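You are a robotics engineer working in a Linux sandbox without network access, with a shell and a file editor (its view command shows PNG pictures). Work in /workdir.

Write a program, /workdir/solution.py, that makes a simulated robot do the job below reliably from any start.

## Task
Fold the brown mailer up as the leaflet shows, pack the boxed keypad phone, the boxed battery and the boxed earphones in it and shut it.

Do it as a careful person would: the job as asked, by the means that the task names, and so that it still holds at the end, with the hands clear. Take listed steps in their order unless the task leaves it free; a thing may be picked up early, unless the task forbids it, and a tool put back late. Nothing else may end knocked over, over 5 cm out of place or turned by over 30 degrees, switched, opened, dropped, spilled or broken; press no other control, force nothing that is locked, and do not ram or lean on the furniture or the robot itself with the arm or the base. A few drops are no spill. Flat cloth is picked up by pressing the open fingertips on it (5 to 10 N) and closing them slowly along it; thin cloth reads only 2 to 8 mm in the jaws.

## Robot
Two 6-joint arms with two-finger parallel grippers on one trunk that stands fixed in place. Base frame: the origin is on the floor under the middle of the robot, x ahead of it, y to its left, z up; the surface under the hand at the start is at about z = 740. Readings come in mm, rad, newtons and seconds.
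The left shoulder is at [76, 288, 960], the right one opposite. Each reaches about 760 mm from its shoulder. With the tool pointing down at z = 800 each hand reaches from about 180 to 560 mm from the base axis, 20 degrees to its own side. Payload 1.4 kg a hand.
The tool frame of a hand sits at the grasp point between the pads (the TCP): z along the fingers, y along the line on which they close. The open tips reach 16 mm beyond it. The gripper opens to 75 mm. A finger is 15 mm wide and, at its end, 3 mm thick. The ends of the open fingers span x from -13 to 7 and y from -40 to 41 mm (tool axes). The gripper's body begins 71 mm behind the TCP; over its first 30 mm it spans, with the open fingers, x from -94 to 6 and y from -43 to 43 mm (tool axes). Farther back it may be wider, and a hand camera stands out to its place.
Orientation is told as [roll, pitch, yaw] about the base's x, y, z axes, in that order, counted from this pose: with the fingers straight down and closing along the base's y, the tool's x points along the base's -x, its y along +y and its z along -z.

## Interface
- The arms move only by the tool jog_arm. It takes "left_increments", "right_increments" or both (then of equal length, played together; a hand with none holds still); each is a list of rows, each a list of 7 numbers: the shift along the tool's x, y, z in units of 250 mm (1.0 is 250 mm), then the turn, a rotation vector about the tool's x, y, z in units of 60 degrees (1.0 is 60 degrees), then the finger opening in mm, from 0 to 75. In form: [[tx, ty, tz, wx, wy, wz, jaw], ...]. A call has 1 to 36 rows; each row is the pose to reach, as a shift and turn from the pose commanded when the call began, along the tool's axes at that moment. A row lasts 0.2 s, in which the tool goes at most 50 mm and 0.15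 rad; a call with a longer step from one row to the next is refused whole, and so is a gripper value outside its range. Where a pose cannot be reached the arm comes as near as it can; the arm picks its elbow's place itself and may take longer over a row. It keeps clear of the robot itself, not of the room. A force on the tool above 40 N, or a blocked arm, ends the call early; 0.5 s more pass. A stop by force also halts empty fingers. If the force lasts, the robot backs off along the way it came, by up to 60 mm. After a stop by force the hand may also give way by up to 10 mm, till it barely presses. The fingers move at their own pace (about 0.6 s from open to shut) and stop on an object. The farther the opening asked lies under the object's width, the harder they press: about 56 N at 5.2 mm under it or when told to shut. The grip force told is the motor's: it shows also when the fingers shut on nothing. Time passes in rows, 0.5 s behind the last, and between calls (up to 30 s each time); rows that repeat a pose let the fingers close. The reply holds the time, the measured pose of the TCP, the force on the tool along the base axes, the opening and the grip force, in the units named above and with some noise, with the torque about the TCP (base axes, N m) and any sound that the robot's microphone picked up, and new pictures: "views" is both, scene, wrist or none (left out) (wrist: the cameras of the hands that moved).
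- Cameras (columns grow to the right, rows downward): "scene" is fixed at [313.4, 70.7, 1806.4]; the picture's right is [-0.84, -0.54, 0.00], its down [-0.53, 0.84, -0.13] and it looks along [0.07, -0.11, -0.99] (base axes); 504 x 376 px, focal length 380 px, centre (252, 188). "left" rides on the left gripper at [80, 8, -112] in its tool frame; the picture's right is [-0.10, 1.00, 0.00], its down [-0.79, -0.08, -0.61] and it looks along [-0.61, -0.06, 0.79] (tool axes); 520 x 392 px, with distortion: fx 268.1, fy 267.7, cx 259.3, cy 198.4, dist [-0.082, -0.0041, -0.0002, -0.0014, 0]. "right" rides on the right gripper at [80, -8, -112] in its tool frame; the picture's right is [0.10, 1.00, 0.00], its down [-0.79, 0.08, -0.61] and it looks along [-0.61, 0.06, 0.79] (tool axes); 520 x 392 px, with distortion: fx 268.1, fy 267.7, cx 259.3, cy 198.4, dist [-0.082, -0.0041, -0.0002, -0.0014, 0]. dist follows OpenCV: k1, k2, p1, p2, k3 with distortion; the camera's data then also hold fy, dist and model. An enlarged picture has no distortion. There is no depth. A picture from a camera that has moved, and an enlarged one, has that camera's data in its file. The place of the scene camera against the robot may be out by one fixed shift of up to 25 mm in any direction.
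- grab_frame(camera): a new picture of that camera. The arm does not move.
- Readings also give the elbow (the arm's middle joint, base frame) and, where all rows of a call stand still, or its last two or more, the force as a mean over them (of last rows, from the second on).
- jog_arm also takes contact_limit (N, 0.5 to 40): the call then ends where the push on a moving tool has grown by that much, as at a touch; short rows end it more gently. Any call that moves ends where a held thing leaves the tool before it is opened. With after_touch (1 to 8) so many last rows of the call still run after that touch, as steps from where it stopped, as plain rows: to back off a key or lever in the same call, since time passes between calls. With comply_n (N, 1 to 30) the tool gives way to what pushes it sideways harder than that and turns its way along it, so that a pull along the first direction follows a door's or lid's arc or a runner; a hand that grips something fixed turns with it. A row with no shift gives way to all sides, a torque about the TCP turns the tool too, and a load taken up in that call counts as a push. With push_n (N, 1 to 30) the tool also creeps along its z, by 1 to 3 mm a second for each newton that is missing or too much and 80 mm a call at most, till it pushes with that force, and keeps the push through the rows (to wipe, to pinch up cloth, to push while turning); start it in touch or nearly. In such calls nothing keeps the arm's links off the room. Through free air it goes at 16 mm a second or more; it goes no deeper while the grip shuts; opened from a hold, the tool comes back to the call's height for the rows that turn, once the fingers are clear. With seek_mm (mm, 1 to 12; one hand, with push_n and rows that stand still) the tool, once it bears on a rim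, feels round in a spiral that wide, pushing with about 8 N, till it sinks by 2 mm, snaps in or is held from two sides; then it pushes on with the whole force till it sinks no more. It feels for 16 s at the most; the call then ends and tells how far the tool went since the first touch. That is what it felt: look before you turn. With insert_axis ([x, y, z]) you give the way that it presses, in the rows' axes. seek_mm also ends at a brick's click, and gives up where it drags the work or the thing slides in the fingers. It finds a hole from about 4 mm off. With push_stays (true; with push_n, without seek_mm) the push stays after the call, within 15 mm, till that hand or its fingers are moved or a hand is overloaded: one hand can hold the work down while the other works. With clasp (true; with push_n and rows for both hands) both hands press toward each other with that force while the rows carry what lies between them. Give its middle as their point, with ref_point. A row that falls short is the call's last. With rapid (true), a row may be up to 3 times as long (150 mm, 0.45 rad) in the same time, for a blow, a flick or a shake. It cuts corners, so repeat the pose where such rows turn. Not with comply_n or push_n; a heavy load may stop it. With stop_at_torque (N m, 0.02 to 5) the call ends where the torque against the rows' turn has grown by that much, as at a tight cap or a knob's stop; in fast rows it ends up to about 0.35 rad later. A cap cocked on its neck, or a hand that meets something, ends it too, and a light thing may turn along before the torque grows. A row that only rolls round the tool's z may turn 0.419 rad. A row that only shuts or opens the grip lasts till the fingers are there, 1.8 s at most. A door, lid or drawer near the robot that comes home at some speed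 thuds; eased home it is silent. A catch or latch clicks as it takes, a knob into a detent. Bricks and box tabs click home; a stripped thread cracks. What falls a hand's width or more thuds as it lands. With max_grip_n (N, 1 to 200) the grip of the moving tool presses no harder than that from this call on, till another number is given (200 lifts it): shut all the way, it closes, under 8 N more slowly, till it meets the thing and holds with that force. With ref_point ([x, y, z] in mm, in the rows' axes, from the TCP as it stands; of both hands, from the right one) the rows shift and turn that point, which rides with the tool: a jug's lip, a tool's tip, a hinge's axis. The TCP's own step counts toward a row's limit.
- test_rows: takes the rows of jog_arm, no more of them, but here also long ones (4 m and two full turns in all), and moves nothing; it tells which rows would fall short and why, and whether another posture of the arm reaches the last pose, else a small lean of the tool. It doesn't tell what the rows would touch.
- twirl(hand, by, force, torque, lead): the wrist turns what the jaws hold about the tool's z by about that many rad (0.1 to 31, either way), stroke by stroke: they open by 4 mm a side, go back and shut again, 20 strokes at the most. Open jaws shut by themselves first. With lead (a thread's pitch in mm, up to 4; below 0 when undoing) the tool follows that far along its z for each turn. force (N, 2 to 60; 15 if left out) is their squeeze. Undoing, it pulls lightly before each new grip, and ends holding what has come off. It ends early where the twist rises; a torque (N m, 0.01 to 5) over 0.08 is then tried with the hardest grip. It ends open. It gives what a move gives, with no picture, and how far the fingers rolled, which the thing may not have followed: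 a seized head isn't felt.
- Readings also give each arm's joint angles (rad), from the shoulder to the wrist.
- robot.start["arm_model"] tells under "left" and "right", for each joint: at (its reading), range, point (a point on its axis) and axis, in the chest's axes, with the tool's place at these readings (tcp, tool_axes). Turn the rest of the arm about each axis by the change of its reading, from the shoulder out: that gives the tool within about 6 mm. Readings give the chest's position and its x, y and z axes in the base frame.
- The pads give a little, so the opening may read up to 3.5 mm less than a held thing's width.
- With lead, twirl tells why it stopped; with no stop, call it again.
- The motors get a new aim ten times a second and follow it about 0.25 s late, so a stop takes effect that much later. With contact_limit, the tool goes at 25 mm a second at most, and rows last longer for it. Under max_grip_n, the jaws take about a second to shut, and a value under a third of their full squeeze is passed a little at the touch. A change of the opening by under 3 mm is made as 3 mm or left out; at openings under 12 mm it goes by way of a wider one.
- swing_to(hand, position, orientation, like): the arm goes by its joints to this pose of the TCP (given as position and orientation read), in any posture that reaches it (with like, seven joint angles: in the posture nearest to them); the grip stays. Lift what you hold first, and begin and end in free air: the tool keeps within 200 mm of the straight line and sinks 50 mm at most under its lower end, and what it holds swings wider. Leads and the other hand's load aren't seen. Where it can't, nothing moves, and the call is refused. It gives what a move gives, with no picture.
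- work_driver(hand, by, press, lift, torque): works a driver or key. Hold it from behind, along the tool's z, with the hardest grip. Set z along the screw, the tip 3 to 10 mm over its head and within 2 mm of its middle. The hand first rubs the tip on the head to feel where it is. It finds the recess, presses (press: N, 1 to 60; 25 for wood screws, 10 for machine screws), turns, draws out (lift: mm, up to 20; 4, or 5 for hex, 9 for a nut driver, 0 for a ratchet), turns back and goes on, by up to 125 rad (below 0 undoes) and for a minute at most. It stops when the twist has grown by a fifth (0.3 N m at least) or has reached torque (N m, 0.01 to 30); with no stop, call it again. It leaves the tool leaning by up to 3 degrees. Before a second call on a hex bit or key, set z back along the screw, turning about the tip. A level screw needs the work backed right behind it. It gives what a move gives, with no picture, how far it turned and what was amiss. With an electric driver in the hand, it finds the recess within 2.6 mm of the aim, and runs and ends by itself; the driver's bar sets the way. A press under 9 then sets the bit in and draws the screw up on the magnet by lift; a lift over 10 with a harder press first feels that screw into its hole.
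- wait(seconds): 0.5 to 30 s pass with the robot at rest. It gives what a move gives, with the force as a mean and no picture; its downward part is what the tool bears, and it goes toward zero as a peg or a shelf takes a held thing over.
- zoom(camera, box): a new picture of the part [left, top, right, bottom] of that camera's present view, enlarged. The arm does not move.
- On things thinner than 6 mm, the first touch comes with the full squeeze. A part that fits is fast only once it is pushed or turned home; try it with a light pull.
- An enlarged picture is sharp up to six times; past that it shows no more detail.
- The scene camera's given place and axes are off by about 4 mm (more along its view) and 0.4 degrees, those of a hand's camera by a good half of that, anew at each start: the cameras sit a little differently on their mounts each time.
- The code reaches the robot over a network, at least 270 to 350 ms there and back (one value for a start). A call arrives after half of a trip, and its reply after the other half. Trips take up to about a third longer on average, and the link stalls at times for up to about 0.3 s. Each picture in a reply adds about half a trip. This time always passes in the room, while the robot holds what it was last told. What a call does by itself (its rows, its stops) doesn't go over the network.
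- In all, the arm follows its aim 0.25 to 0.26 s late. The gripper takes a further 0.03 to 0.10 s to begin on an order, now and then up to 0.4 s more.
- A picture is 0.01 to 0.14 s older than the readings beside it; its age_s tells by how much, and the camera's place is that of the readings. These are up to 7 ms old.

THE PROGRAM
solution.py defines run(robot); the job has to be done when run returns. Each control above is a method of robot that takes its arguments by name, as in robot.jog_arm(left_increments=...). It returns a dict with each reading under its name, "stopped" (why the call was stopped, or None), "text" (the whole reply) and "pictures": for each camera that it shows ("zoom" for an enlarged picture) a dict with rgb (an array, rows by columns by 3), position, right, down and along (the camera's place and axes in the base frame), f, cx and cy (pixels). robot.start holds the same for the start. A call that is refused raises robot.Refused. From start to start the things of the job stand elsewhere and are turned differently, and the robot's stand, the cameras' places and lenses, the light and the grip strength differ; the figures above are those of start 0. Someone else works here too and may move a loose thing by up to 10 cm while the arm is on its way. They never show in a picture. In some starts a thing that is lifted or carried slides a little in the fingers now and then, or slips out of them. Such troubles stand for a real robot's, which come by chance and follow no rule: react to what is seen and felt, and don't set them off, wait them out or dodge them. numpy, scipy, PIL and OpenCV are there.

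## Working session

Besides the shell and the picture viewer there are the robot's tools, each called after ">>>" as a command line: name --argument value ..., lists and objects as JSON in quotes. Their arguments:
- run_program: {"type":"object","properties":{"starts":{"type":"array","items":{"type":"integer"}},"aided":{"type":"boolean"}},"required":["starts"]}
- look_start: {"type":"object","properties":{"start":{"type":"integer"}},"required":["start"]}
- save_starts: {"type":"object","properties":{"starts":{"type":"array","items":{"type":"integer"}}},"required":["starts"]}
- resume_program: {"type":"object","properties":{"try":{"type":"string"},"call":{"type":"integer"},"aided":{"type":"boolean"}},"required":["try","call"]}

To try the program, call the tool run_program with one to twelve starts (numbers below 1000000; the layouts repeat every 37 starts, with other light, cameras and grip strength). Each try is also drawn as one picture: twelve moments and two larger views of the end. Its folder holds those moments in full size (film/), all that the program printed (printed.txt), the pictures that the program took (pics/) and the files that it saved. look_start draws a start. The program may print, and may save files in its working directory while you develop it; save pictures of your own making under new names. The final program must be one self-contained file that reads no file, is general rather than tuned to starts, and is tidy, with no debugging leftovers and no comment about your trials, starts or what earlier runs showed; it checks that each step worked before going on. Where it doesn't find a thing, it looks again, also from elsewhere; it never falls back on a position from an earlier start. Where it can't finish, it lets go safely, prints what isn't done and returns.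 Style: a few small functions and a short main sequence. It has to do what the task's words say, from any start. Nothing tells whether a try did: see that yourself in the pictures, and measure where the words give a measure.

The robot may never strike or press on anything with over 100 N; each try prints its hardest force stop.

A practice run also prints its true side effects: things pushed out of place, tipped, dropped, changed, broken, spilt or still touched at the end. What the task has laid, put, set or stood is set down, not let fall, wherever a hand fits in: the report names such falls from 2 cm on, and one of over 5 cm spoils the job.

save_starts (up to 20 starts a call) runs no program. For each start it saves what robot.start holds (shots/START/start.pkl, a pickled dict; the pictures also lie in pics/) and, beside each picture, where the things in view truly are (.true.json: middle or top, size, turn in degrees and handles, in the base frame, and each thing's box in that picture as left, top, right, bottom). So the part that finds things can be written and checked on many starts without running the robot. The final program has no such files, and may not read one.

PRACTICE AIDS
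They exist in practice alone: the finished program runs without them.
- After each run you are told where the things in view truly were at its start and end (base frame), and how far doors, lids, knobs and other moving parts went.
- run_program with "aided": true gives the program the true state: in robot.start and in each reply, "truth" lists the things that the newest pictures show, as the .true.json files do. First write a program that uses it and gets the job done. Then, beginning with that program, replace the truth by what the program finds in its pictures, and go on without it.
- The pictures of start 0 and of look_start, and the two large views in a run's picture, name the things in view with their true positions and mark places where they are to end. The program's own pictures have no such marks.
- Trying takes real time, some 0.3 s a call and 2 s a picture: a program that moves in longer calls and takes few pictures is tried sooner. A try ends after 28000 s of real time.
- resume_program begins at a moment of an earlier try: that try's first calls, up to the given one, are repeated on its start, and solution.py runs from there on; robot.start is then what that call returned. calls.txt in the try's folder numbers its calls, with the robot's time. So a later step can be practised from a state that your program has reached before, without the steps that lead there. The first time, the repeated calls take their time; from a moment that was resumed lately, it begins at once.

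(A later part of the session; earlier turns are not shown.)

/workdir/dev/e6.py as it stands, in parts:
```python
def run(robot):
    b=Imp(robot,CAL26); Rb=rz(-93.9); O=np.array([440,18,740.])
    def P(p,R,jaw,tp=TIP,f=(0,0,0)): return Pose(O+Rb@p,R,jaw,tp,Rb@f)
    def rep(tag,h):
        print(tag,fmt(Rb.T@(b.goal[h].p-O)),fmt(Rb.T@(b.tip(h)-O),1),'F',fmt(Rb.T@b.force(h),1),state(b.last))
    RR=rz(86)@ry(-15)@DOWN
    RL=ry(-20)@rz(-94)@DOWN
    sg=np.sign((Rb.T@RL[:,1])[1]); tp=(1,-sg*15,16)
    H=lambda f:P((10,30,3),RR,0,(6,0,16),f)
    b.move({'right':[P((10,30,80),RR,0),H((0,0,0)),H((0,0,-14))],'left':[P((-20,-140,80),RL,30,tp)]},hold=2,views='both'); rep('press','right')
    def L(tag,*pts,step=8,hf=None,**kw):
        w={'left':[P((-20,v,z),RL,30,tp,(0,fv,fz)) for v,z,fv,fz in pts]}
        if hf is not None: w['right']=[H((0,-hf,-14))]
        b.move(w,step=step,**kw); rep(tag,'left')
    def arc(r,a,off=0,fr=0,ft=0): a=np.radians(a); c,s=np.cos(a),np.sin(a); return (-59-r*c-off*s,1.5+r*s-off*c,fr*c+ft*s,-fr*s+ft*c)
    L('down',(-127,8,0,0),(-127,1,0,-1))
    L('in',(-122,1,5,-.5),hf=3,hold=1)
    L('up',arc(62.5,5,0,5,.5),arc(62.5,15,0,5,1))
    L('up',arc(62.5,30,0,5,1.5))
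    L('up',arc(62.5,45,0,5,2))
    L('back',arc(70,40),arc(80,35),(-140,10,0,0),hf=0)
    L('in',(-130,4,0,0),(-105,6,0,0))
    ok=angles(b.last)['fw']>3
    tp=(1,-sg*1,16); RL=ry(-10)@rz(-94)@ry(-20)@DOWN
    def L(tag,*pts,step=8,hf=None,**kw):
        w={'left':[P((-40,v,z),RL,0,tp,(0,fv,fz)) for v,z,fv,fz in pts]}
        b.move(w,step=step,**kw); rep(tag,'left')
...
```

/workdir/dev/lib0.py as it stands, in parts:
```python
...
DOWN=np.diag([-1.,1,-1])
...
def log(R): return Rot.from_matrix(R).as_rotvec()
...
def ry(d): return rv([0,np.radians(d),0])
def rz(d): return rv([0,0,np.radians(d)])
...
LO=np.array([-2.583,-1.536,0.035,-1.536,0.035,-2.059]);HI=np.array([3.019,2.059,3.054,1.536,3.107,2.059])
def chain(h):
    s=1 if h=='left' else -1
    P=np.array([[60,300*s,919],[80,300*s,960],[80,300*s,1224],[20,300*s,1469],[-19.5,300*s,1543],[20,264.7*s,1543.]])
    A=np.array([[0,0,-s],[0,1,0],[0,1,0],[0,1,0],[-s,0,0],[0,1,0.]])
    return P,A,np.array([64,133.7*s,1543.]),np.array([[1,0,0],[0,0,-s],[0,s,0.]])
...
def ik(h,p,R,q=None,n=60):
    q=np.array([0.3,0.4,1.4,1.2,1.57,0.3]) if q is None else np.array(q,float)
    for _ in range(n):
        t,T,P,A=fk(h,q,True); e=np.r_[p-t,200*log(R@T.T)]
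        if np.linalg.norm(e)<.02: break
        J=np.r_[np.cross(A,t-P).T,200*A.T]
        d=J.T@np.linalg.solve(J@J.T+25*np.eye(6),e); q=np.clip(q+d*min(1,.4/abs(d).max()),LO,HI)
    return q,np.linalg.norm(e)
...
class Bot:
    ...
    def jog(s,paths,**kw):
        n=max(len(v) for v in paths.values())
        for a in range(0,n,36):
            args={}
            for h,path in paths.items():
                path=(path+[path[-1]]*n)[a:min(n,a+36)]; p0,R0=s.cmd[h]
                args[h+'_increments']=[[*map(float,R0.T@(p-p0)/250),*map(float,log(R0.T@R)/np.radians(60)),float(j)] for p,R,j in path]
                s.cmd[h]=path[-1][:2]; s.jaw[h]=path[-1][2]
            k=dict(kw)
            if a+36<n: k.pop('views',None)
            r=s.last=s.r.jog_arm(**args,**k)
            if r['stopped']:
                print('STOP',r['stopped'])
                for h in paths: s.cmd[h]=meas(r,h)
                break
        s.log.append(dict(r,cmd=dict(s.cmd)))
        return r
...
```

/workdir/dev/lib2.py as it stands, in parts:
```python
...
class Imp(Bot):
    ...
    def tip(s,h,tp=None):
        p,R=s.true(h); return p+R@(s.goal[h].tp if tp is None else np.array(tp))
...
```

View /workdir/dev/a.png

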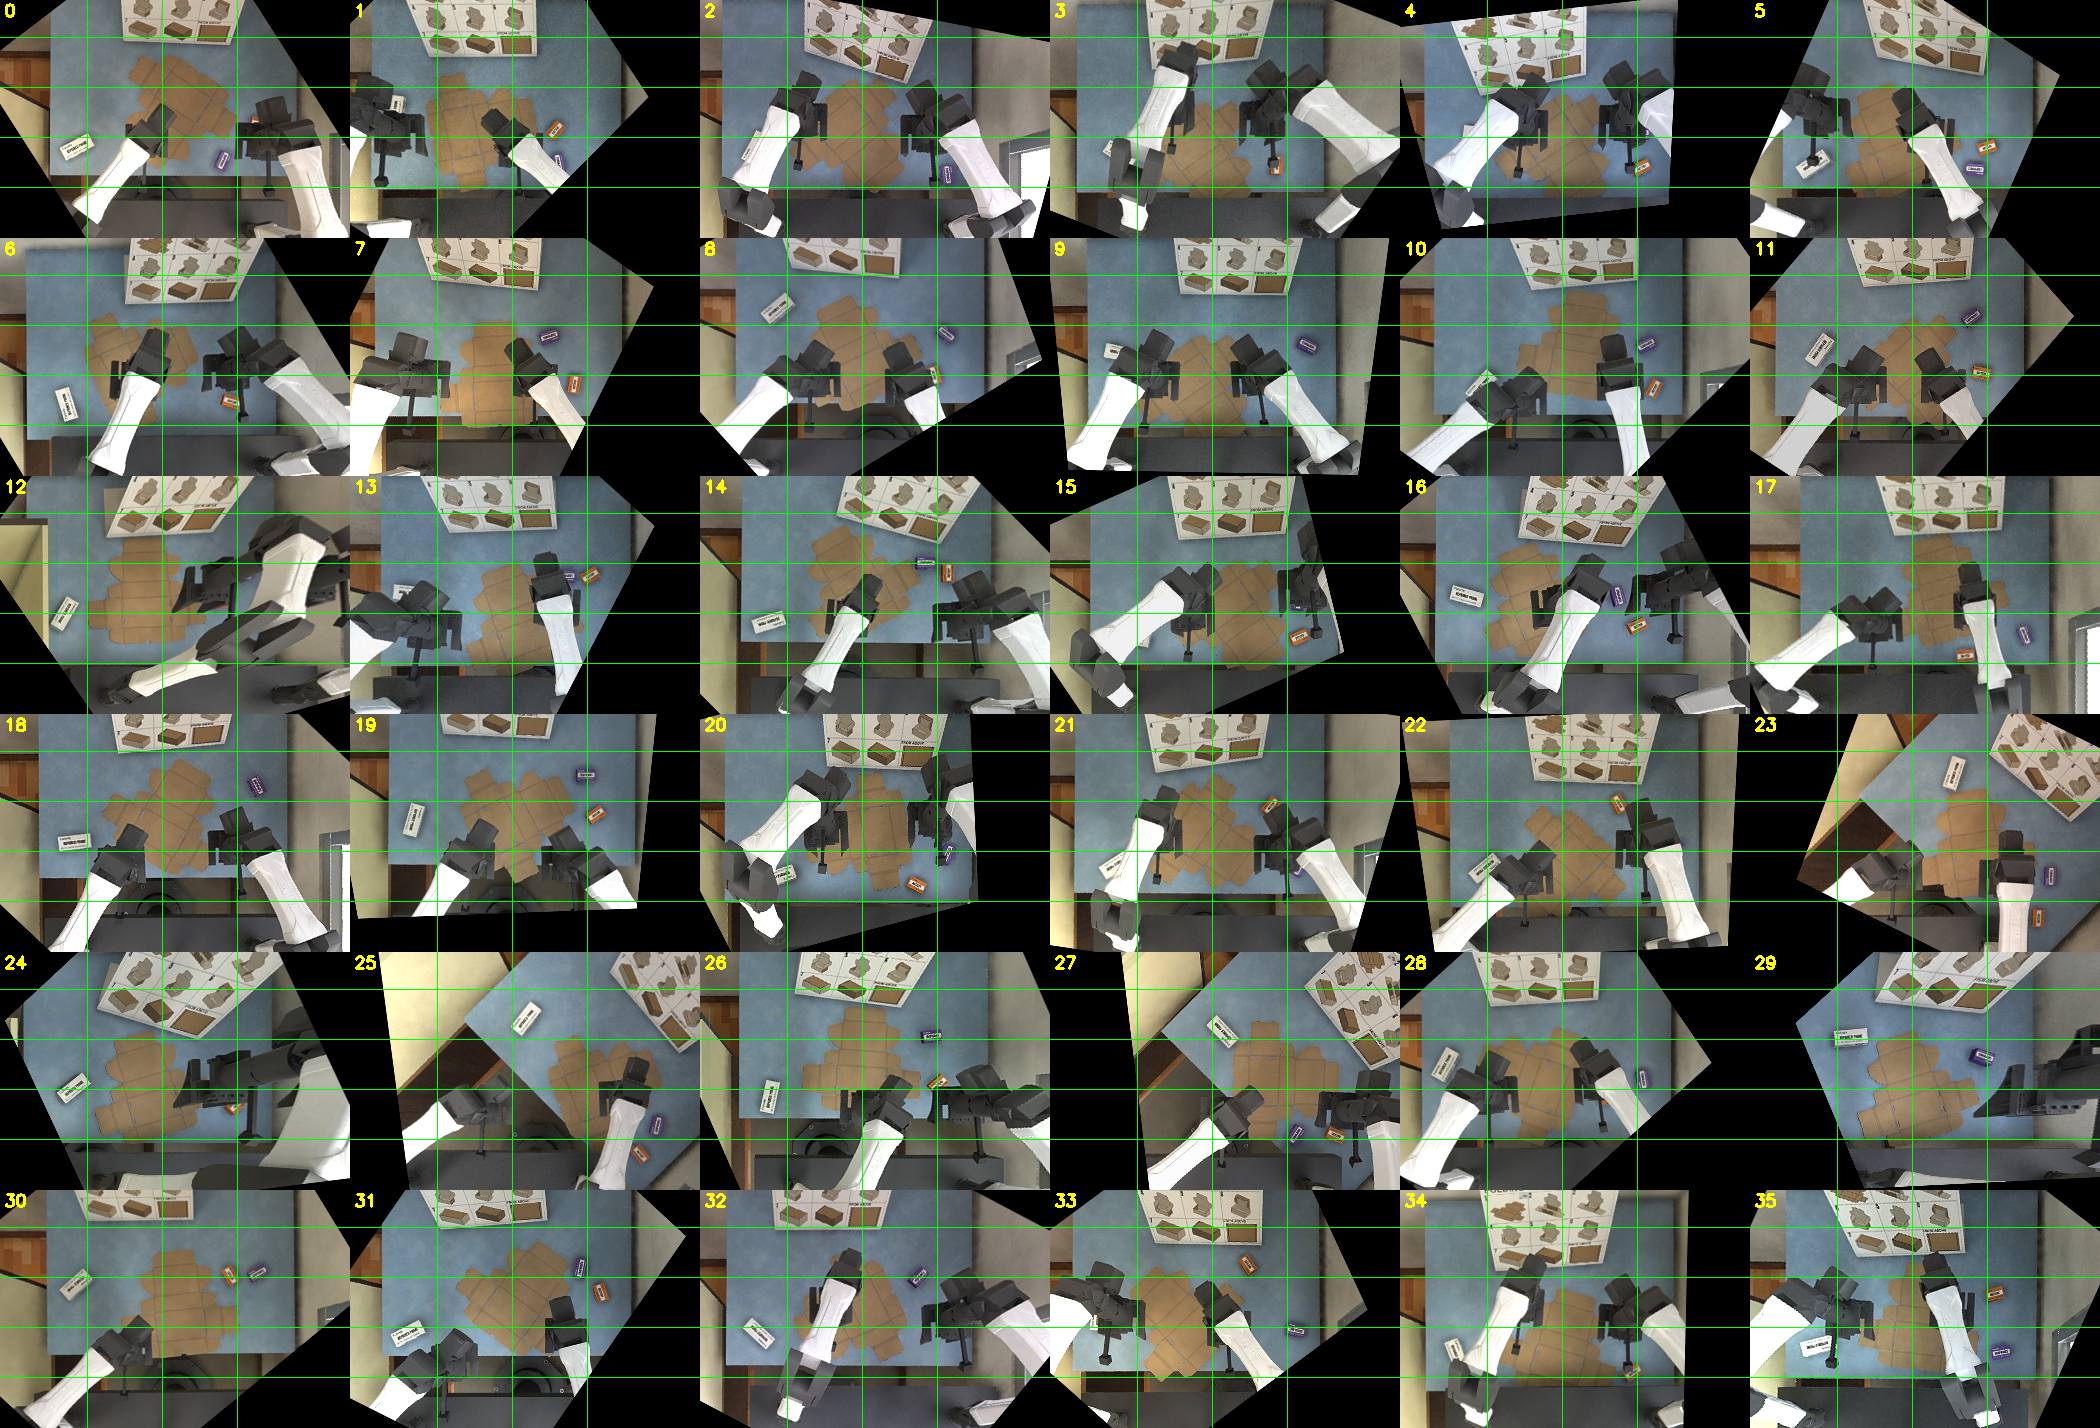

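```bash
cd /workdir; cat > dev/e7.py <<'E'
def probe(robot,b):
    import time
    rng=np.random.default_rng(2); out=[]; t0=time.time()
    while len(out)<330 and time.time()-t0<330:
        c=np.array([rng.uniform(300,450),rng.uniform(-50,50),rng.uniform(770,860)]); rows={}; poses={}; ok=True
        for h,sg in (('left',1),('right',-1)):
            lean=rng.uniform(0,55); az=rng.uniform(-110,10)*sg
            R=rz(az)@ry(-lean)@DOWN@rz(rng.uniform(-130,130))
            e=c+rng.uniform(-60,60,3)*[1,0,.5]-[0,20*sg,0]; ps=[e+[0,sg*4.*k,0] for k in range(35,-1,-1)]
            q,er=ik(h,ps[0],R,[0.3,0.4,1.4,1.2,1.57,0]); q2,er2=ik(h,ps[-1],R,q)
            if max(er,er2)>.5 or min((q-LO).min(),(HI-q).min(),(q2-LO).min(),(HI-q2).min())<.08: ok=False;break
            p0,R0=b.cmd[h]; j=float(rng.choice([0,75])); poses[h]=(ps,R,q,j)
            rows[h+'_increments']=[[*map(float,R0.T@(p-p0)/250),*map(float,log(R0.T@R)/np.radians(60)),j] for p in ps]
        if not ok: continue
        try: out.append((poses,robot.test_rows(**rows)['text']))
        except robot.Refused as e: print(e)
    pickle.dump(out,open('probe.pkl','wb')); print(len(out),time.time()-t0)
E
sed -e 's/RR=rz(86)@ry(-15)@DOWN/RR=rz(80)@ry(-35)@DOWN/; s/(10,30,/(45,30,/g; s/P((-20,/P((-50,/g; s/P((-40,v/P((-60,v/' -e "s/^    RR=/    b.jog({h:b.line(h,[300,y,950],DOWN) for h,y in (('left',260),('right',-260))}); [b.sync(h) for h in b.cal]; probe(robot,b)\n    RR=/" dev/e6.py > dev/e6b.py
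sed -i "s/            if r\['stopped'\]:\r\?$/&/; s/^            r=s.last=s.r.jog_arm(\*\*args,\*\*k)/&\n            for key in r:\n                if 'reach' in key: print(key[:5],r[key])/" dev/lib0.py
cat dev/lib0.py dev/lib2.py dev/e7.py dev/e6b.py > solution.py
```

```text
(no output)
```

>>> run_program --starts '[26]' --aided true

```text
start 26: the program ran to its end; ended at 146 s after 340 calls; force stops 0; side effects: post mailer is still touched; picture: runs/011_start26/film.png
truly, at the start (base frame, mm): brown mailer middle [440.0, 18.0, 741.0], turned -94.0 degrees; boxed keypad phone middle [380.0, 378.0, 749.0], turned -12.0 degrees; brown mailer inside top [444.0, 18.0, 743.0], turned -94.0 degrees; boxed battery middle [430.0, -277.0, 748.0], turned -48.0 degrees; boxed earphones middle [615.0, -252.0, 748.0], turned -84.0 degrees; brown mailer left front ear middle [359.0, 145.0, 741.0], turned to -0.0 degrees (shut 90.0, open 0.0); brown mailer front wall middle [350.0, 24.0, 741.0], turned to 0.0 degrees (shut 90.0, open 0.0); brown mailer right front ear middle [343.0, -97.0, 741.0], turned to -0.0 degrees (shut 90.0, open 0.0); brown mailer left outer wall middle [449.0, 148.0, 741.0], turned to -0.0 degrees (shut 90.0, open 0.0); brown mailer left wall top middle [451.0, 183.0, 741.0], turned to 0.0 degrees (shut 90.0, open 0.0); brown mailer right wall top middle [429.0, -146.0, 741.0], turned to 0.0 degrees (shut 90.0, open 0.0); brown mailer left inner wall middle [454.0, 217.0, 741.0], turned to 0.0 degrees (shut 90.0, open 0.0); brown mailer right outer wall middle [432.0, -111.0, 741.0], turned to -0.0 degrees (shut 90.0, open 0.0); brown mailer right inner wall middle [427.0, -180.0, 741.0], turned to 0.0 degrees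 (shut 90.0, open 0.0); brown mailer left back ear middle [537.0, 133.0, 741.0], turned to 0.0 degrees (shut 90.0, open 0.0); brown mailer back wall middle [531.0, 12.0, 741.0], turned to -0.0 degrees (shut 90.0, open 0.0)
truly, at the end (base frame, mm): brown mailer middle [440.0, 18.0, 741.0], turned -94.0 degrees; boxed keypad phone middle [380.0, 378.0, 749.0], turned -12.0 degrees; brown mailer inside top [444.0, 18.0, 743.0], turned -94.0 degrees; boxed earphones middle [615.0, -252.0, 748.0], turned -84.0 degrees; brown mailer front wall middle [350.0, 24.0, 742.0], turned to 0.0 degrees (shut 90.0, open 0.0); brown mailer left front ear middle [360.0, 145.0, 742.0], turned to -0.0 degrees (shut 90.0, open 0.0); brown mailer back wall middle [531.0, 12.0, 741.0], turned to 0.0 degrees (shut 90.0, open 0.0); brown mailer right outer wall middle [432.0, -112.0, 741.0], turned to 0.0 degrees (shut 90.0, open 0.0); brown mailer right back ear middle [521.0, -109.0, 742.0], turned to 0.0 degrees (shut 90.0, open 0.0); brown mailer right wall top middle [429.0, -146.0, 742.0], turned to -0.0 degrees (shut 90.0, open 0.0); brown mailer left outer wall middle [449.0, 148.0, 742.0], turned to 0.0 degrees (shut 90.0, open 0.0); brown mailer right front ear middle [343.0, -97.0, 741.0], turned to 0.0 degrees (shut 90.0, open 0.0); brown mailer right inner wall middle [427.0, -180.0, 742.0], turned to -0.0 degrees (shut 90.0, open 0.0); brown mailer left wall top middle [452.0, 183.0, 742.0], turned to -0.0 degrees (shut 90.0, open 0.0); brown mailer lid middle [620.0, 6.0, 742.0], turned to -0.0 degrees (shut 90.0, open 0.0); brown mailer right lid wing middle [613.0, -104.0, 741.0], turned to 0.0 degrees (shut 90.0, open 0.0)
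truly, parts that move: brown mailer left front ear turns from 90 (shut) to 0 (open) degrees: -0 at the start, -0 to -0 on the way, -0 at the end; brown mailer front wall turns from 90 (shut) to 0 (open) degrees: 0 at the start, 0 to 0 on the way, 0 at the end; brown mailer right front ear turns from 90 (shut) to 0 (open) degrees: -0 at the start, -0 to -0 on the way, 0 at the end; brown mailer left outer wall turns from 90 (shut) to 0 (open) degrees: -0 at the start, -0 to -0 on the way, 0 at the end; brown mailer left wall top turns from 90 (shut) to 0 (open) degrees: 0 at the start, 0 to 0 on the way, -0 at the end; brown mailer right wall top turns from 90 (shut) to 0 (open) degrees: 0 at the start, 0 to 0 on the way, -0 at the end; brown mailer left inner wall turns from 90 (shut) to 0 (open) degrees: 0 at the start, 0 to 0 on the way, 0 at the end; brown mailer right outer wall turns from 90 (shut) to 0 (open) degrees: -0 at the start, -0 to -0 on the way, 0 at the end
330 312.3434190750122
press (45 30 3) (48.9 27.5 -1.9) F (-0.2 -0.0 -13.0) M(440 18 741 y-94 t0) 
down (-50 -127 1) (-49.3 -129.5 1.6) F (-0.3 0.8 -2.3) M(440 18 741 y-94 t0) 
in (-50 -122 1) (-40.3 -94.8 13.4) F (-0.1 1.0 -0.6) M(440 18 741 y-94 t0) 
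up (-50 -119 18) (-38.8 -91.2 28.0) F (-0.2 0.4 0.6) M(440 18 741 y-94 t0) 
up (-50 -113 33) (-42.1 -85.8 41.3) F (0.2 -0.2 0.8) M(440 18 741 y-94 t0) 
up (-50 -103 46) (-43.4 -78.6 50.8) F (0.2 -0.4 0.8) M(440 18 741 y-94 t0) 
back (-50 -140 10) (-49.0 -139.2 11.9) F (-0.2 0.4 -0.5) M(440 18 741 y-94 t0) 
in (-50 -105 6) (-50.7 -104.3 8.0) F (0.0 0.2 -0.6) M(440 18 741 y-94 t0)
```

```bash
cd /workdir; python3 - <<'E'
s=open('dev/e6.py').read()
s=s.replace('RR=rz(86)@ry(-15)@DOWN','RR=rz(80)@ry(-35)@DOWN').replace('(10,30,','(45,30,').replace('P((-20,','P((-50,').replace('P((-40,v','P((-60,v').replace('RL=ry(-20)@rz(-94)','RL=ry(-8)@rz(-94)')
s=s.replace("""    L('down',(-127,8,0,0),(-127,1,0,-1))
    L('in',(-122,1,5,-.5),hf=3,hold=1)
""","""    L('down',(-126,8,0,0),(-126,1,0,-.5))
    z0=b.tip('left')[2]-740
    L('in',(-124,z0,1,-1.5),(-122,z0,2,-2),(-122,z0,3,-2),hf=1)
    L('in',(-122,z0,4,-2),(-122,z0,5,-2),(-122,z0,6,-2),hf=4)
    L('in',(-122,z0,6,-1),(-122,z0,6,0))
""").replace("arc(62.5,5,0,5,.5),arc(62.5,15,0,5,1)","arc(62.5,5,0,6,.5),arc(62.5,15,0,6,1)").replace("30,0,5,1.5","30,0,6,1.5")
open('dev/e6b.py','w').write(s)
E
cat dev/lib0.py dev/lib2.py dev/e6b.py > solution.py; python3 -c "
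import pickle,re,collections
P=pickle.load(open('runs/011_start26/probe.pkl','rb'))
for p,t in P[:8]: print(t[:400].replace('\n',' | '))
print(collections.Counter(m for p,t in P for m in re.findall(r'row \d+: ([a-z ]+)',t)))"
```

```text
every row is in reach
every row is in reach
every row is in reach
every row is in reach
every row is in reach
every row is in reach
right hand would fall short: row 22 (row 22: the arm would meet the other arm; short by 4.0 mm and 0.0 rad; another posture of the arm reaches the last pose)
every row is in reach
Counter({'the arm would meet the other arm': 68, 'the arm would meet the robot': 11})
```

>>> run_program --starts '[26]' --aided true

```text
start 26: the program ran to its end; ended at 23 s after 11 calls; force stops 0; side effects: post mailer is still touched; picture: runs/012_start26/film.png
truly, at the start (base frame, mm): brown mailer middle [440.0, 18.0, 741.0], turned -94.0 degrees; boxed keypad phone middle [380.0, 378.0, 749.0], turned -12.0 degrees; brown mailer inside top [444.0, 18.0, 743.0], turned -94.0 degrees; boxed battery middle [430.0, -277.0, 748.0], turned -48.0 degrees; boxed earphones middle [615.0, -252.0, 748.0], turned -84.0 degrees; brown mailer left front ear middle [359.0, 145.0, 741.0], turned to -0.0 degrees (shut 90.0, open 0.0); brown mailer front wall middle [350.0, 24.0, 741.0], turned to 0.0 degrees (shut 90.0, open 0.0); brown mailer right front ear middle [343.0, -97.0, 741.0], turned to -0.0 degrees (shut 90.0, open 0.0); brown mailer left outer wall middle [449.0, 148.0, 741.0], turned to -0.0 degrees (shut 90.0, open 0.0); brown mailer left wall top middle [451.0, 183.0, 741.0], turned to 0.0 degrees (shut 90.0, open 0.0); brown mailer right wall top middle [429.0, -146.0, 741.0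], turned to 0.0 degrees (shut 90.0, open 0.0); brown mailer left inner wall middle [454.0, 217.0, 741.0], turned to 0.0 degrees (shut 90.0, open 0.0); brown mailer right outer wall middle [432.0, -111.0, 741.0], turned to -0.0 degrees (shut 90.0, open 0.0); brown mailer right inner wall middle [427.0, -180.0, 741.0], turned to 0.0 degrees (shut 90.0, open 0.0); brown mailer left back ear middle [537.0, 133.0, 741.0], turned to 0.0 degrees (shut 90.0, open 0.0); brown mailer back wall middle [531.0, 12.0, 741.0], turned to -0.0 degrees (shut 90.0, open 0.0)
truly, at the end (base frame, mm): brown mailer middle [444.0, 19.0, 741.0], turned -96.0 degrees; boxed keypad phone middle [380.0, 378.0, 749.0], turned -12.0 degrees; brown mailer inside top [448.0, 19.0, 743.0], turned -96.0 degrees; boxed earphones middle [615.0, -252.0, 748.0], turned -84.0 degrees; brown mailer front wall middle [354.0, 29.0, 742.0], turned to 0.1 degrees (shut 90.0, open 0.0); brown mailer back wall middle [534.0, 10.0, 742.0], turned to 0.0 degrees (shut 90.0, open 0.0); brown mailer left front ear middle [368.0, 149.0, 742.0], turned to 0.0 degrees (shut 90.0, open 0.0); brown mailer right outer wall middle [430.0, -110.0, 741.0], turned to 0.0 degrees (shut 90.0, open 0.0); brown mailer right back ear middle [520.0, -111.0, 742.0], turned to 0.0 degrees (shut 90.0, open 0.0); brown mailer right wall top middle [426.0, -145.0, 742.0], turned to -0.0 degrees (shut 90.0, open 0.0); brown mailer left outer wall middle [457.0, 148.0, 742.0], turned to 0.0 degrees (shut 90.0, open 0.0); brown mailer right front ear middle [342.0, -92.0, 742.0], turned to 0.0 degrees (shut 90.0, open 0.0); brown mailer right inner wall middle [423.0, -179.0, 742.0], turned to -0.0 degrees (shut 90.0, open 0.0); brown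 mailer left wall top middle [461.0, 183.0, 742.0], turned to -0.0 degrees (shut 90.0, open 0.0); brown mailer lid middle [622.0, 0.0, 742.0], turned to -0.0 degrees (shut 90.0, open 0.0); brown mailer right lid wing middle [611.0, -110.0, 742.0], turned to 0.0 degrees (shut 90.0, open 0.0)
truly, parts that move: brown mailer left front ear turns from 90 (shut) to 0 (open) degrees: -0 at the start, -0 to -0 on the way, 0 at the end; brown mailer front wall turns from 90 (shut) to 0 (open) degrees: 0 at the start, 0 to 0.8 on the way, 0.1 at the end; brown mailer right front ear turns from 90 (shut) to 0 (open) degrees: -0 at the start, -0 to -0 on the way, 0 at the end; brown mailer left outer wall turns from 90 (shut) to 0 (open) degrees: -0 at the start, -0 to -0 on the way, 0 at the end; brown mailer left wall top turns from 90 (shut) to 0 (open) degrees: 0 at the start, 0 to 0 on the way, -0 at the end; brown mailer right wall top turns from 90 (shut) to 0 (open) degrees: 0 at the start, 0 to 0 on the way, -0 at the end; brown mailer left inner wall turns from 90 (shut) to 0 (open) degrees: 0 at the start, 0 to 0 on the way, 0 at the end; brown mailer right outer wall turns from 90 (shut) to 0 (open) degrees: -0 at the start, -0 to -0 on the way, 0 at the end
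press (45 30 3) (48.8 26.2 -1.7) F (0.0 -0.3 -12.7) M(440 18 741 y-94 t0) 
down (-50 -126 1) (-48.5 -126.8 0.8) F (-0.2 0.2 -0.8) M(440 18 741 y-94 t0) 
in (-50 -122 1) (-48.1 -121.4 1.0) F (-0.3 2.9 -2.1) M(441 18 741 y-94 t0) 
in (-50 -122 1) (-48.4 -119.4 1.0) F (-0.2 5.6 -1.6) M(441 18 741 y-94 t0) 
in (-50 -122 1) (-49.7 -117.8 2.0) F (0.1 5.5 -0.0) M(442 19 741 y-95 t0) fw=0.8
up (-50 -119 18) (-43.0 -89.1 22.5) F (0.1 1.0 1.6) M(444 19 741 y-96 t0) 
up (-50 -113 33) (-37.9 -75.6 38.4) F (-0.2 0.0 0.6) M(444 19 741 y-96 t0) 
up (-50 -103 46) (-42.3 -72.8 47.0) F (0.0 -0.5 1.2) M(444 19 741 y-96 t0) 
back (-50 -140 10) (-48.8 -139.2 12.7) F (-0.2 0.3 -1.4) M(444 19 741 y-96 t0) 
in (-50 -105 6) (-48.7 -105.2 7.2) F (-0.1 0.1 -1.1) M(444 19 741 y-96 t0)
```

```bash
cd /workdir; cat > dev/armfit.py <<'E'
import sys,re; sys.path.insert(0,'dev')
from lib0 import *
from scipy.optimize import least_squares
def links(h,q):
    P,A,t,T=chain(h); R=np.eye(3); p=np.zeros(3); out=[]
    rs=Rot.from_rotvec(A*np.asarray(q)[:,None]).as_matrix()
    for i in range(6):
        p=p+R@(P[i]-rs[i]@P[i]); R=R@rs[i]; out.append((R,R@P[i]+p))
    out.append((R@T,R@t+p)); return out
# link, a, b, radius (left arm zero pose, from the link's joint); link 6 = tool
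CAPS=[(1,(0,0,0),(0,0,264),36),(2,(0,-20,0),(0,20,0),38),(2,(-58,0,40),(-60,0,230),32),(3,(0,-15,0),(0,15,0),34),(3,(-50,0,20),(-50,0,74),28),(3,(-65,0,74),(-20,0,74),30),
 (5,(0,50,0),(0,-35,0),31),(6,(-80,-32,-72),(-80,32,-72),16),(6,(-44,-32,-72),(-44,32,-72),16),(6,(-7,-32,-72),(-7,32,-72),16),(6,(-80,0,-95),(-80,0,-85),18),(6,(0,0,-121),(78,0,-121),8),(6,(80,0,-121),(80,0,-120),15),
 (7,(0,1,12),(-3,10,-55),5),(7,(-5,2,10),(-50,12,-42),6),(7,(-85,12,-56),(-3,12,-56),12)]
def caps(h,q,jaw,C=CAPS):
    L=links(h,q); s=1 if h=='left' else -1; A=[];B=[];r=[];idx=[]
    for k,(l,a,b,rad) in enumerate(C):
        for sg in ((1,-1) if l==7 else (s if l<6 else 1,)):
            R,p=L[min(l,6)]; f=lambda v:R@(np.array([v[0],sg*(v[1]+(jaw/2 if l==7 else 0)),v[2]]))+p
            A.append(f(a));B.append(f(b));r.append(rad);idx.append(k)
    return np.array(A),np.array(B),np.array(r),idx
def segdist(A,B,C,D):
    u=(B-A)[:,None];v=(D-C)[None];w=A[:,None]-C[None]
    a=(u*u).sum(-1);b=(u*v).sum(-1);c=(v*v).sum(-1);d=(u*w).sum(-1);e=(v*w).sum(-1)
    s=np.clip((b*e-c*d)/(a*c-b*b+1e-6),0,1);t=np.clip((b*s+e)/c,0,1);s=np.clip((b*t-d)/a,0,1)
    return np.linalg.norm(w+s[...,None]*u-t[...,None]*v,axis=-1)
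def gap(ql,qr,jl,jr,C=CAPS):
    A,B,r,i=caps('left',ql,jl,C);E,F,s,j=caps('right',qr,jr,C);d=segdist(A,B,E,F)-r[:,None]-s[None]
    k=np.unravel_index(d.argmin(),d.shape);return d.min(),i[k[0]],j[k[1]]
if __name__=='__main__':
    P=pickle.load(open('runs/011_start26/probe.pkl','rb'));pos=[];neg=[]
    for p,t in P:
        m=re.findall(r'row (\d+): the arm would meet the (\w+)',t)
        k=min([int(a) for a,b in m],default=36)
        qs={h:ik(h,p[h][0][k-1],p[h][1],p[h][2])[0] for h in p}
        g=gap(qs['left'],qs['right'],p['left'][3],p['right'][3])
        if m and m[0][1]=='robot': print('robot',t[:5],k,qs[t.split()[0]].round(2),p[t.split()[0]][0][k-1].round())
        elif m and k>1: pos.append((round(g[0]),g[1],g[2]))
        elif not m: neg.append((round(g[0]),g[1],g[2]))
    print(sorted(pos));print(sorted(neg)[:25])
E
python3 dev/armfit.py
```

```text
robot right 1 [0.98 0.06 2.52 0.01 2.05 0.31] [282. -88. 832.]
robot left  1 [ 0.55  0.08  2.71 -0.24  1.3   0.72] [263.  92. 808.]
robot left  1 [ 1.    0.82  2.53 -0.82  2.36 -1.44] [351. 119. 754.]
robot right 1 [ 0.48  0.08  2.7  -0.03  1.6   0.9 ] [ 268. -157.  782.]
robot right 1 [ 0.78 -0.03  2.66 -0.1   2.18  0.4 ] [ 313. -163.  835.]
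robot left  1 [ 0.53 -0.19  2.92 -0.16  1.29 -1.49] [277. 169. 810.]
robot right 1 [ 0.75  0.1   2.63 -0.31  1.7   0.44] [302. -76. 815.]
robot left  1 [ 1.    0.41  2.89 -0.8   1.85 -1.5 ] [282. 116. 771.]
robot left  1 [0.89 0.44 2.22 0.24 1.95 0.52] [291.  78. 770.]
[(-35, 7, 6), (-35, 12, 6), (-32, 6, 11), (-31, 7, 7), (-30, 7, 6), (-30, 10, 9), (-29, 9, 9), (-28, 7, 9), (-28, 9, 15), (-27, 6, 12), (-26, 7, 15), (-26, 15, 7), (-25, 7, 7), (-24, 9, 9), (-24, 12, 10), (-24, 15, 9), (-24, 15, 15), (-23, 6, 15), (-23, 11, 6), (-22, 6, 15), (-22, 8, 11), (-22, 12, 6), (-22, 15, 9), (-22, 15, 9), (-22, 15, 15), (-21, 6, 12), (-21, 15, 9), (-20, 9, 15), (-20, 11, 7), (-20, 15, 10), (-19, 7, 8), (-18, 10, 7), (-18, 15, 7), (-17, 7, 15), (-16, 10, 7), (-16, 11, 7), (-15, 7, 11), (-15, 12, 14), (-15, 13, 15), (-15, 14, 7), (-15, 15, 13), (-12, 6, 12), (-12, 6, 15), (-12, 7, 8), (-12, 9, 7), (-10, 7, 6), (-10, 12, 6), (-8, 6, 12), (-8, 9, 9), (-6, 13, 9), (-5, 11, 15), (-5, 13, 15), (-3, 6, 5), (-1, 5, 12), (-1, 7, 7), (-1, 15, 7), (2, 15, 6), (2, 15, 10), (4, 4, 5), (5, 4, 5), (6, 15, 6), (6, 15, 9), (7, 8, 8), (8, 5, 5), (10, 15, 14), (11, 5, 5), (12, 5, 5), (16, 5, 5)]
[(-66, 3, 3), (-62, 2, 3), (-62, 3, 2), (-62, 6, 6), (-61, 2, 2), (-61, 6, 6), (-60, 2, 2), (-60, 5, 6), (-60, 6, 5), (-60, 6, 6), (-59, 3, 3), (-59, 4, 2), (-58, 2, 2), (-58, 3, 4), (-58, 4, 3), (-58, 6, 5), (-58, 6, 6), (-57, 4, 3), (-57, 6, 6), (-56, 2, 2), (-56, 3, 3), (-56, 3, 4), (-56, 3, 5), (-56, 4, 5), (-56, 6, 5)]
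```

```bash
cd /workdir; cat > dev/armfit2.py <<'E'
import sys,re; sys.path.insert(0,'dev')
from armfit import *
P=pickle.load(open('runs/011_start26/probe.pkl','rb'))
park={h:ik(h,np.array([300,y,950.]),DOWN)[0] for h,y in (('left',260),('right',-260))}
n=0
for p,t in P:
    m=re.findall(r'row (\d+): the arm would meet the (\w+)',t)
    if m and m[0][1]=='other':
        k=int(m[0][0]); h=t.split()[0]; q=ik(h,p[h][0][k-1],p[h][1],p[h][2])[0]
        g=gap(q,park['right'],p[h][3],75) if h=='left' else gap(park['left'],q,75,p[h][3])
        n+=1
        if n<25: print(h,m,np.round(g),end='; ')
print()
c=0
for p,t in P:
    if 'every' in t:
        G=[gap(*[ik(h,p[h][0][k],p[h][1],p[h][2])[0] for h in p],p['left'][3],p['right'][3]) for k in (0,12,24,35)]
        c+=1
        if c<25: print([(round(g[0]),g[1],g[2]) for g in G])
print(c)
E
python3 dev/armfit2.py
```

```text
right [('22', 'other')] [176.  15.   5.]; left [('11', 'other')] [205.   5.  15.]; right [('24', 'other')] [226.  15.  15.]; left [('28', 'other')] [246.   7.  15.]; right [('35', 'other')] [150.  15.   5.]; left [('9', 'other')] [125.   5.  15.]; left [('30', 'other')] [133.   5.  15.]; left [('29', 'other')] [92.  5. 15.]; left [('22', 'other')] [129.   5.  15.]; left [('29', 'other')] [143.  15.  14.]; left [('26', 'other')] [136.  15.  15.]; left [('26', 'other')] [216.   7.  15.]; left [('29', 'other')] [204.  12.  14.]; right [('18', 'other')] [183.  15.   5.]; left [('29', 'other')] [157.  12.  15.]; left [('28', 'other')] [233.  12.  14.]; right [('22', 'other')] [210.  15.   5.]; right [('16', 'other')] [157.  15.   5.]; right [('17', 'other')] [218.  15.   5.]; left [('17', 'other')] [154.   5.  15.]; left [('29', 'other')] [234.   7.  15.]; left [('32', 'other')] [164.  12.  14.]; right [('26',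 'other')] [91. 15.  5.]; right [('18', 'other')] [181.  15.   5.]; 
[(86, 5, 15), (6, 5, 10), (-39, 6, 15), (-40, 3, 3)]
[(108, 15, 14), (40, 15, 14), (5, 15, 13), (-8, 2, 4)]
[(153, 7, 15), (60, 7, 15), (-9, 15, 15), (-27, 9, 7)]
[(102, 15, 15), (12, 15, 15), (-31, 15, 6), (-58, 4, 3)]
[(130, 15, 15), (40, 15, 15), (-22, 7, 8), (-50, 4, 5)]
[(76, 15, 7), (13, 15, 8), (-14, 14, 9), (1, 15, 12)]
[(76, 7, 7), (-14, 15, 7), (-44, 4, 2), (-61, 2, 2)]
[(110, 15, 12), (15, 15, 12), (-21, 7, 11), (-60, 6, 5)]
[(184, 15, 7), (90, 15, 7), (9, 15, 7), (-34, 15, 6)]
[(151, 7, 7), (93, 7, 9), (59, 8, 9), (42, 7, 12)]
[(114, 14, 15), (31, 14, 15), (-29, 15, 6), (-60, 6, 6)]
[(85, 5, 5), (-10, 5, 5), (-53, 6, 5), (-42, 2, 2)]
[(121, 9, 15), (34, 5, 5), (-46, 5, 4), (-47, 6, 6)]
[(160, 15, 7), (66, 15, 7), (-16, 15, 7), (-42, 6, 6)]
[(124, 15, 15), (35, 15, 15), (-22, 15, 7), (-31, 9, 8)]
[(175, 9, 14), (85, 9, 14), (-7, 9, 15), (-39, 9, 6)]
[(107, 15, 15), (44, 15, 15), (4, 15, 14), (-15, 11, 15)]
[(174, 9, 14), (90, 9, 14), (18, 7, 14), (-25, 7, 15)]
[(76, 7, 15), (4, 7, 15), (-25, 8, 9), (-35, 6, 12)]
[(135, 12, 12), (45, 12, 12), (-33, 4, 5), (-61, 6, 6)]
[(128, 15, 12), (50, 15, 12), (-15, 6, 12), (-8, 9, 9)]
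[(151, 12, 7), (67, 12, 7), (0, 12, 7), (-31, 6, 7)]
[(154, 15, 13), (76, 14, 13), (-10, 14, 14), (-27, 6, 12)]
[(139, 15, 7), (50, 15, 7), (-13, 15, 14), (-42, 3, 4)]
253
```

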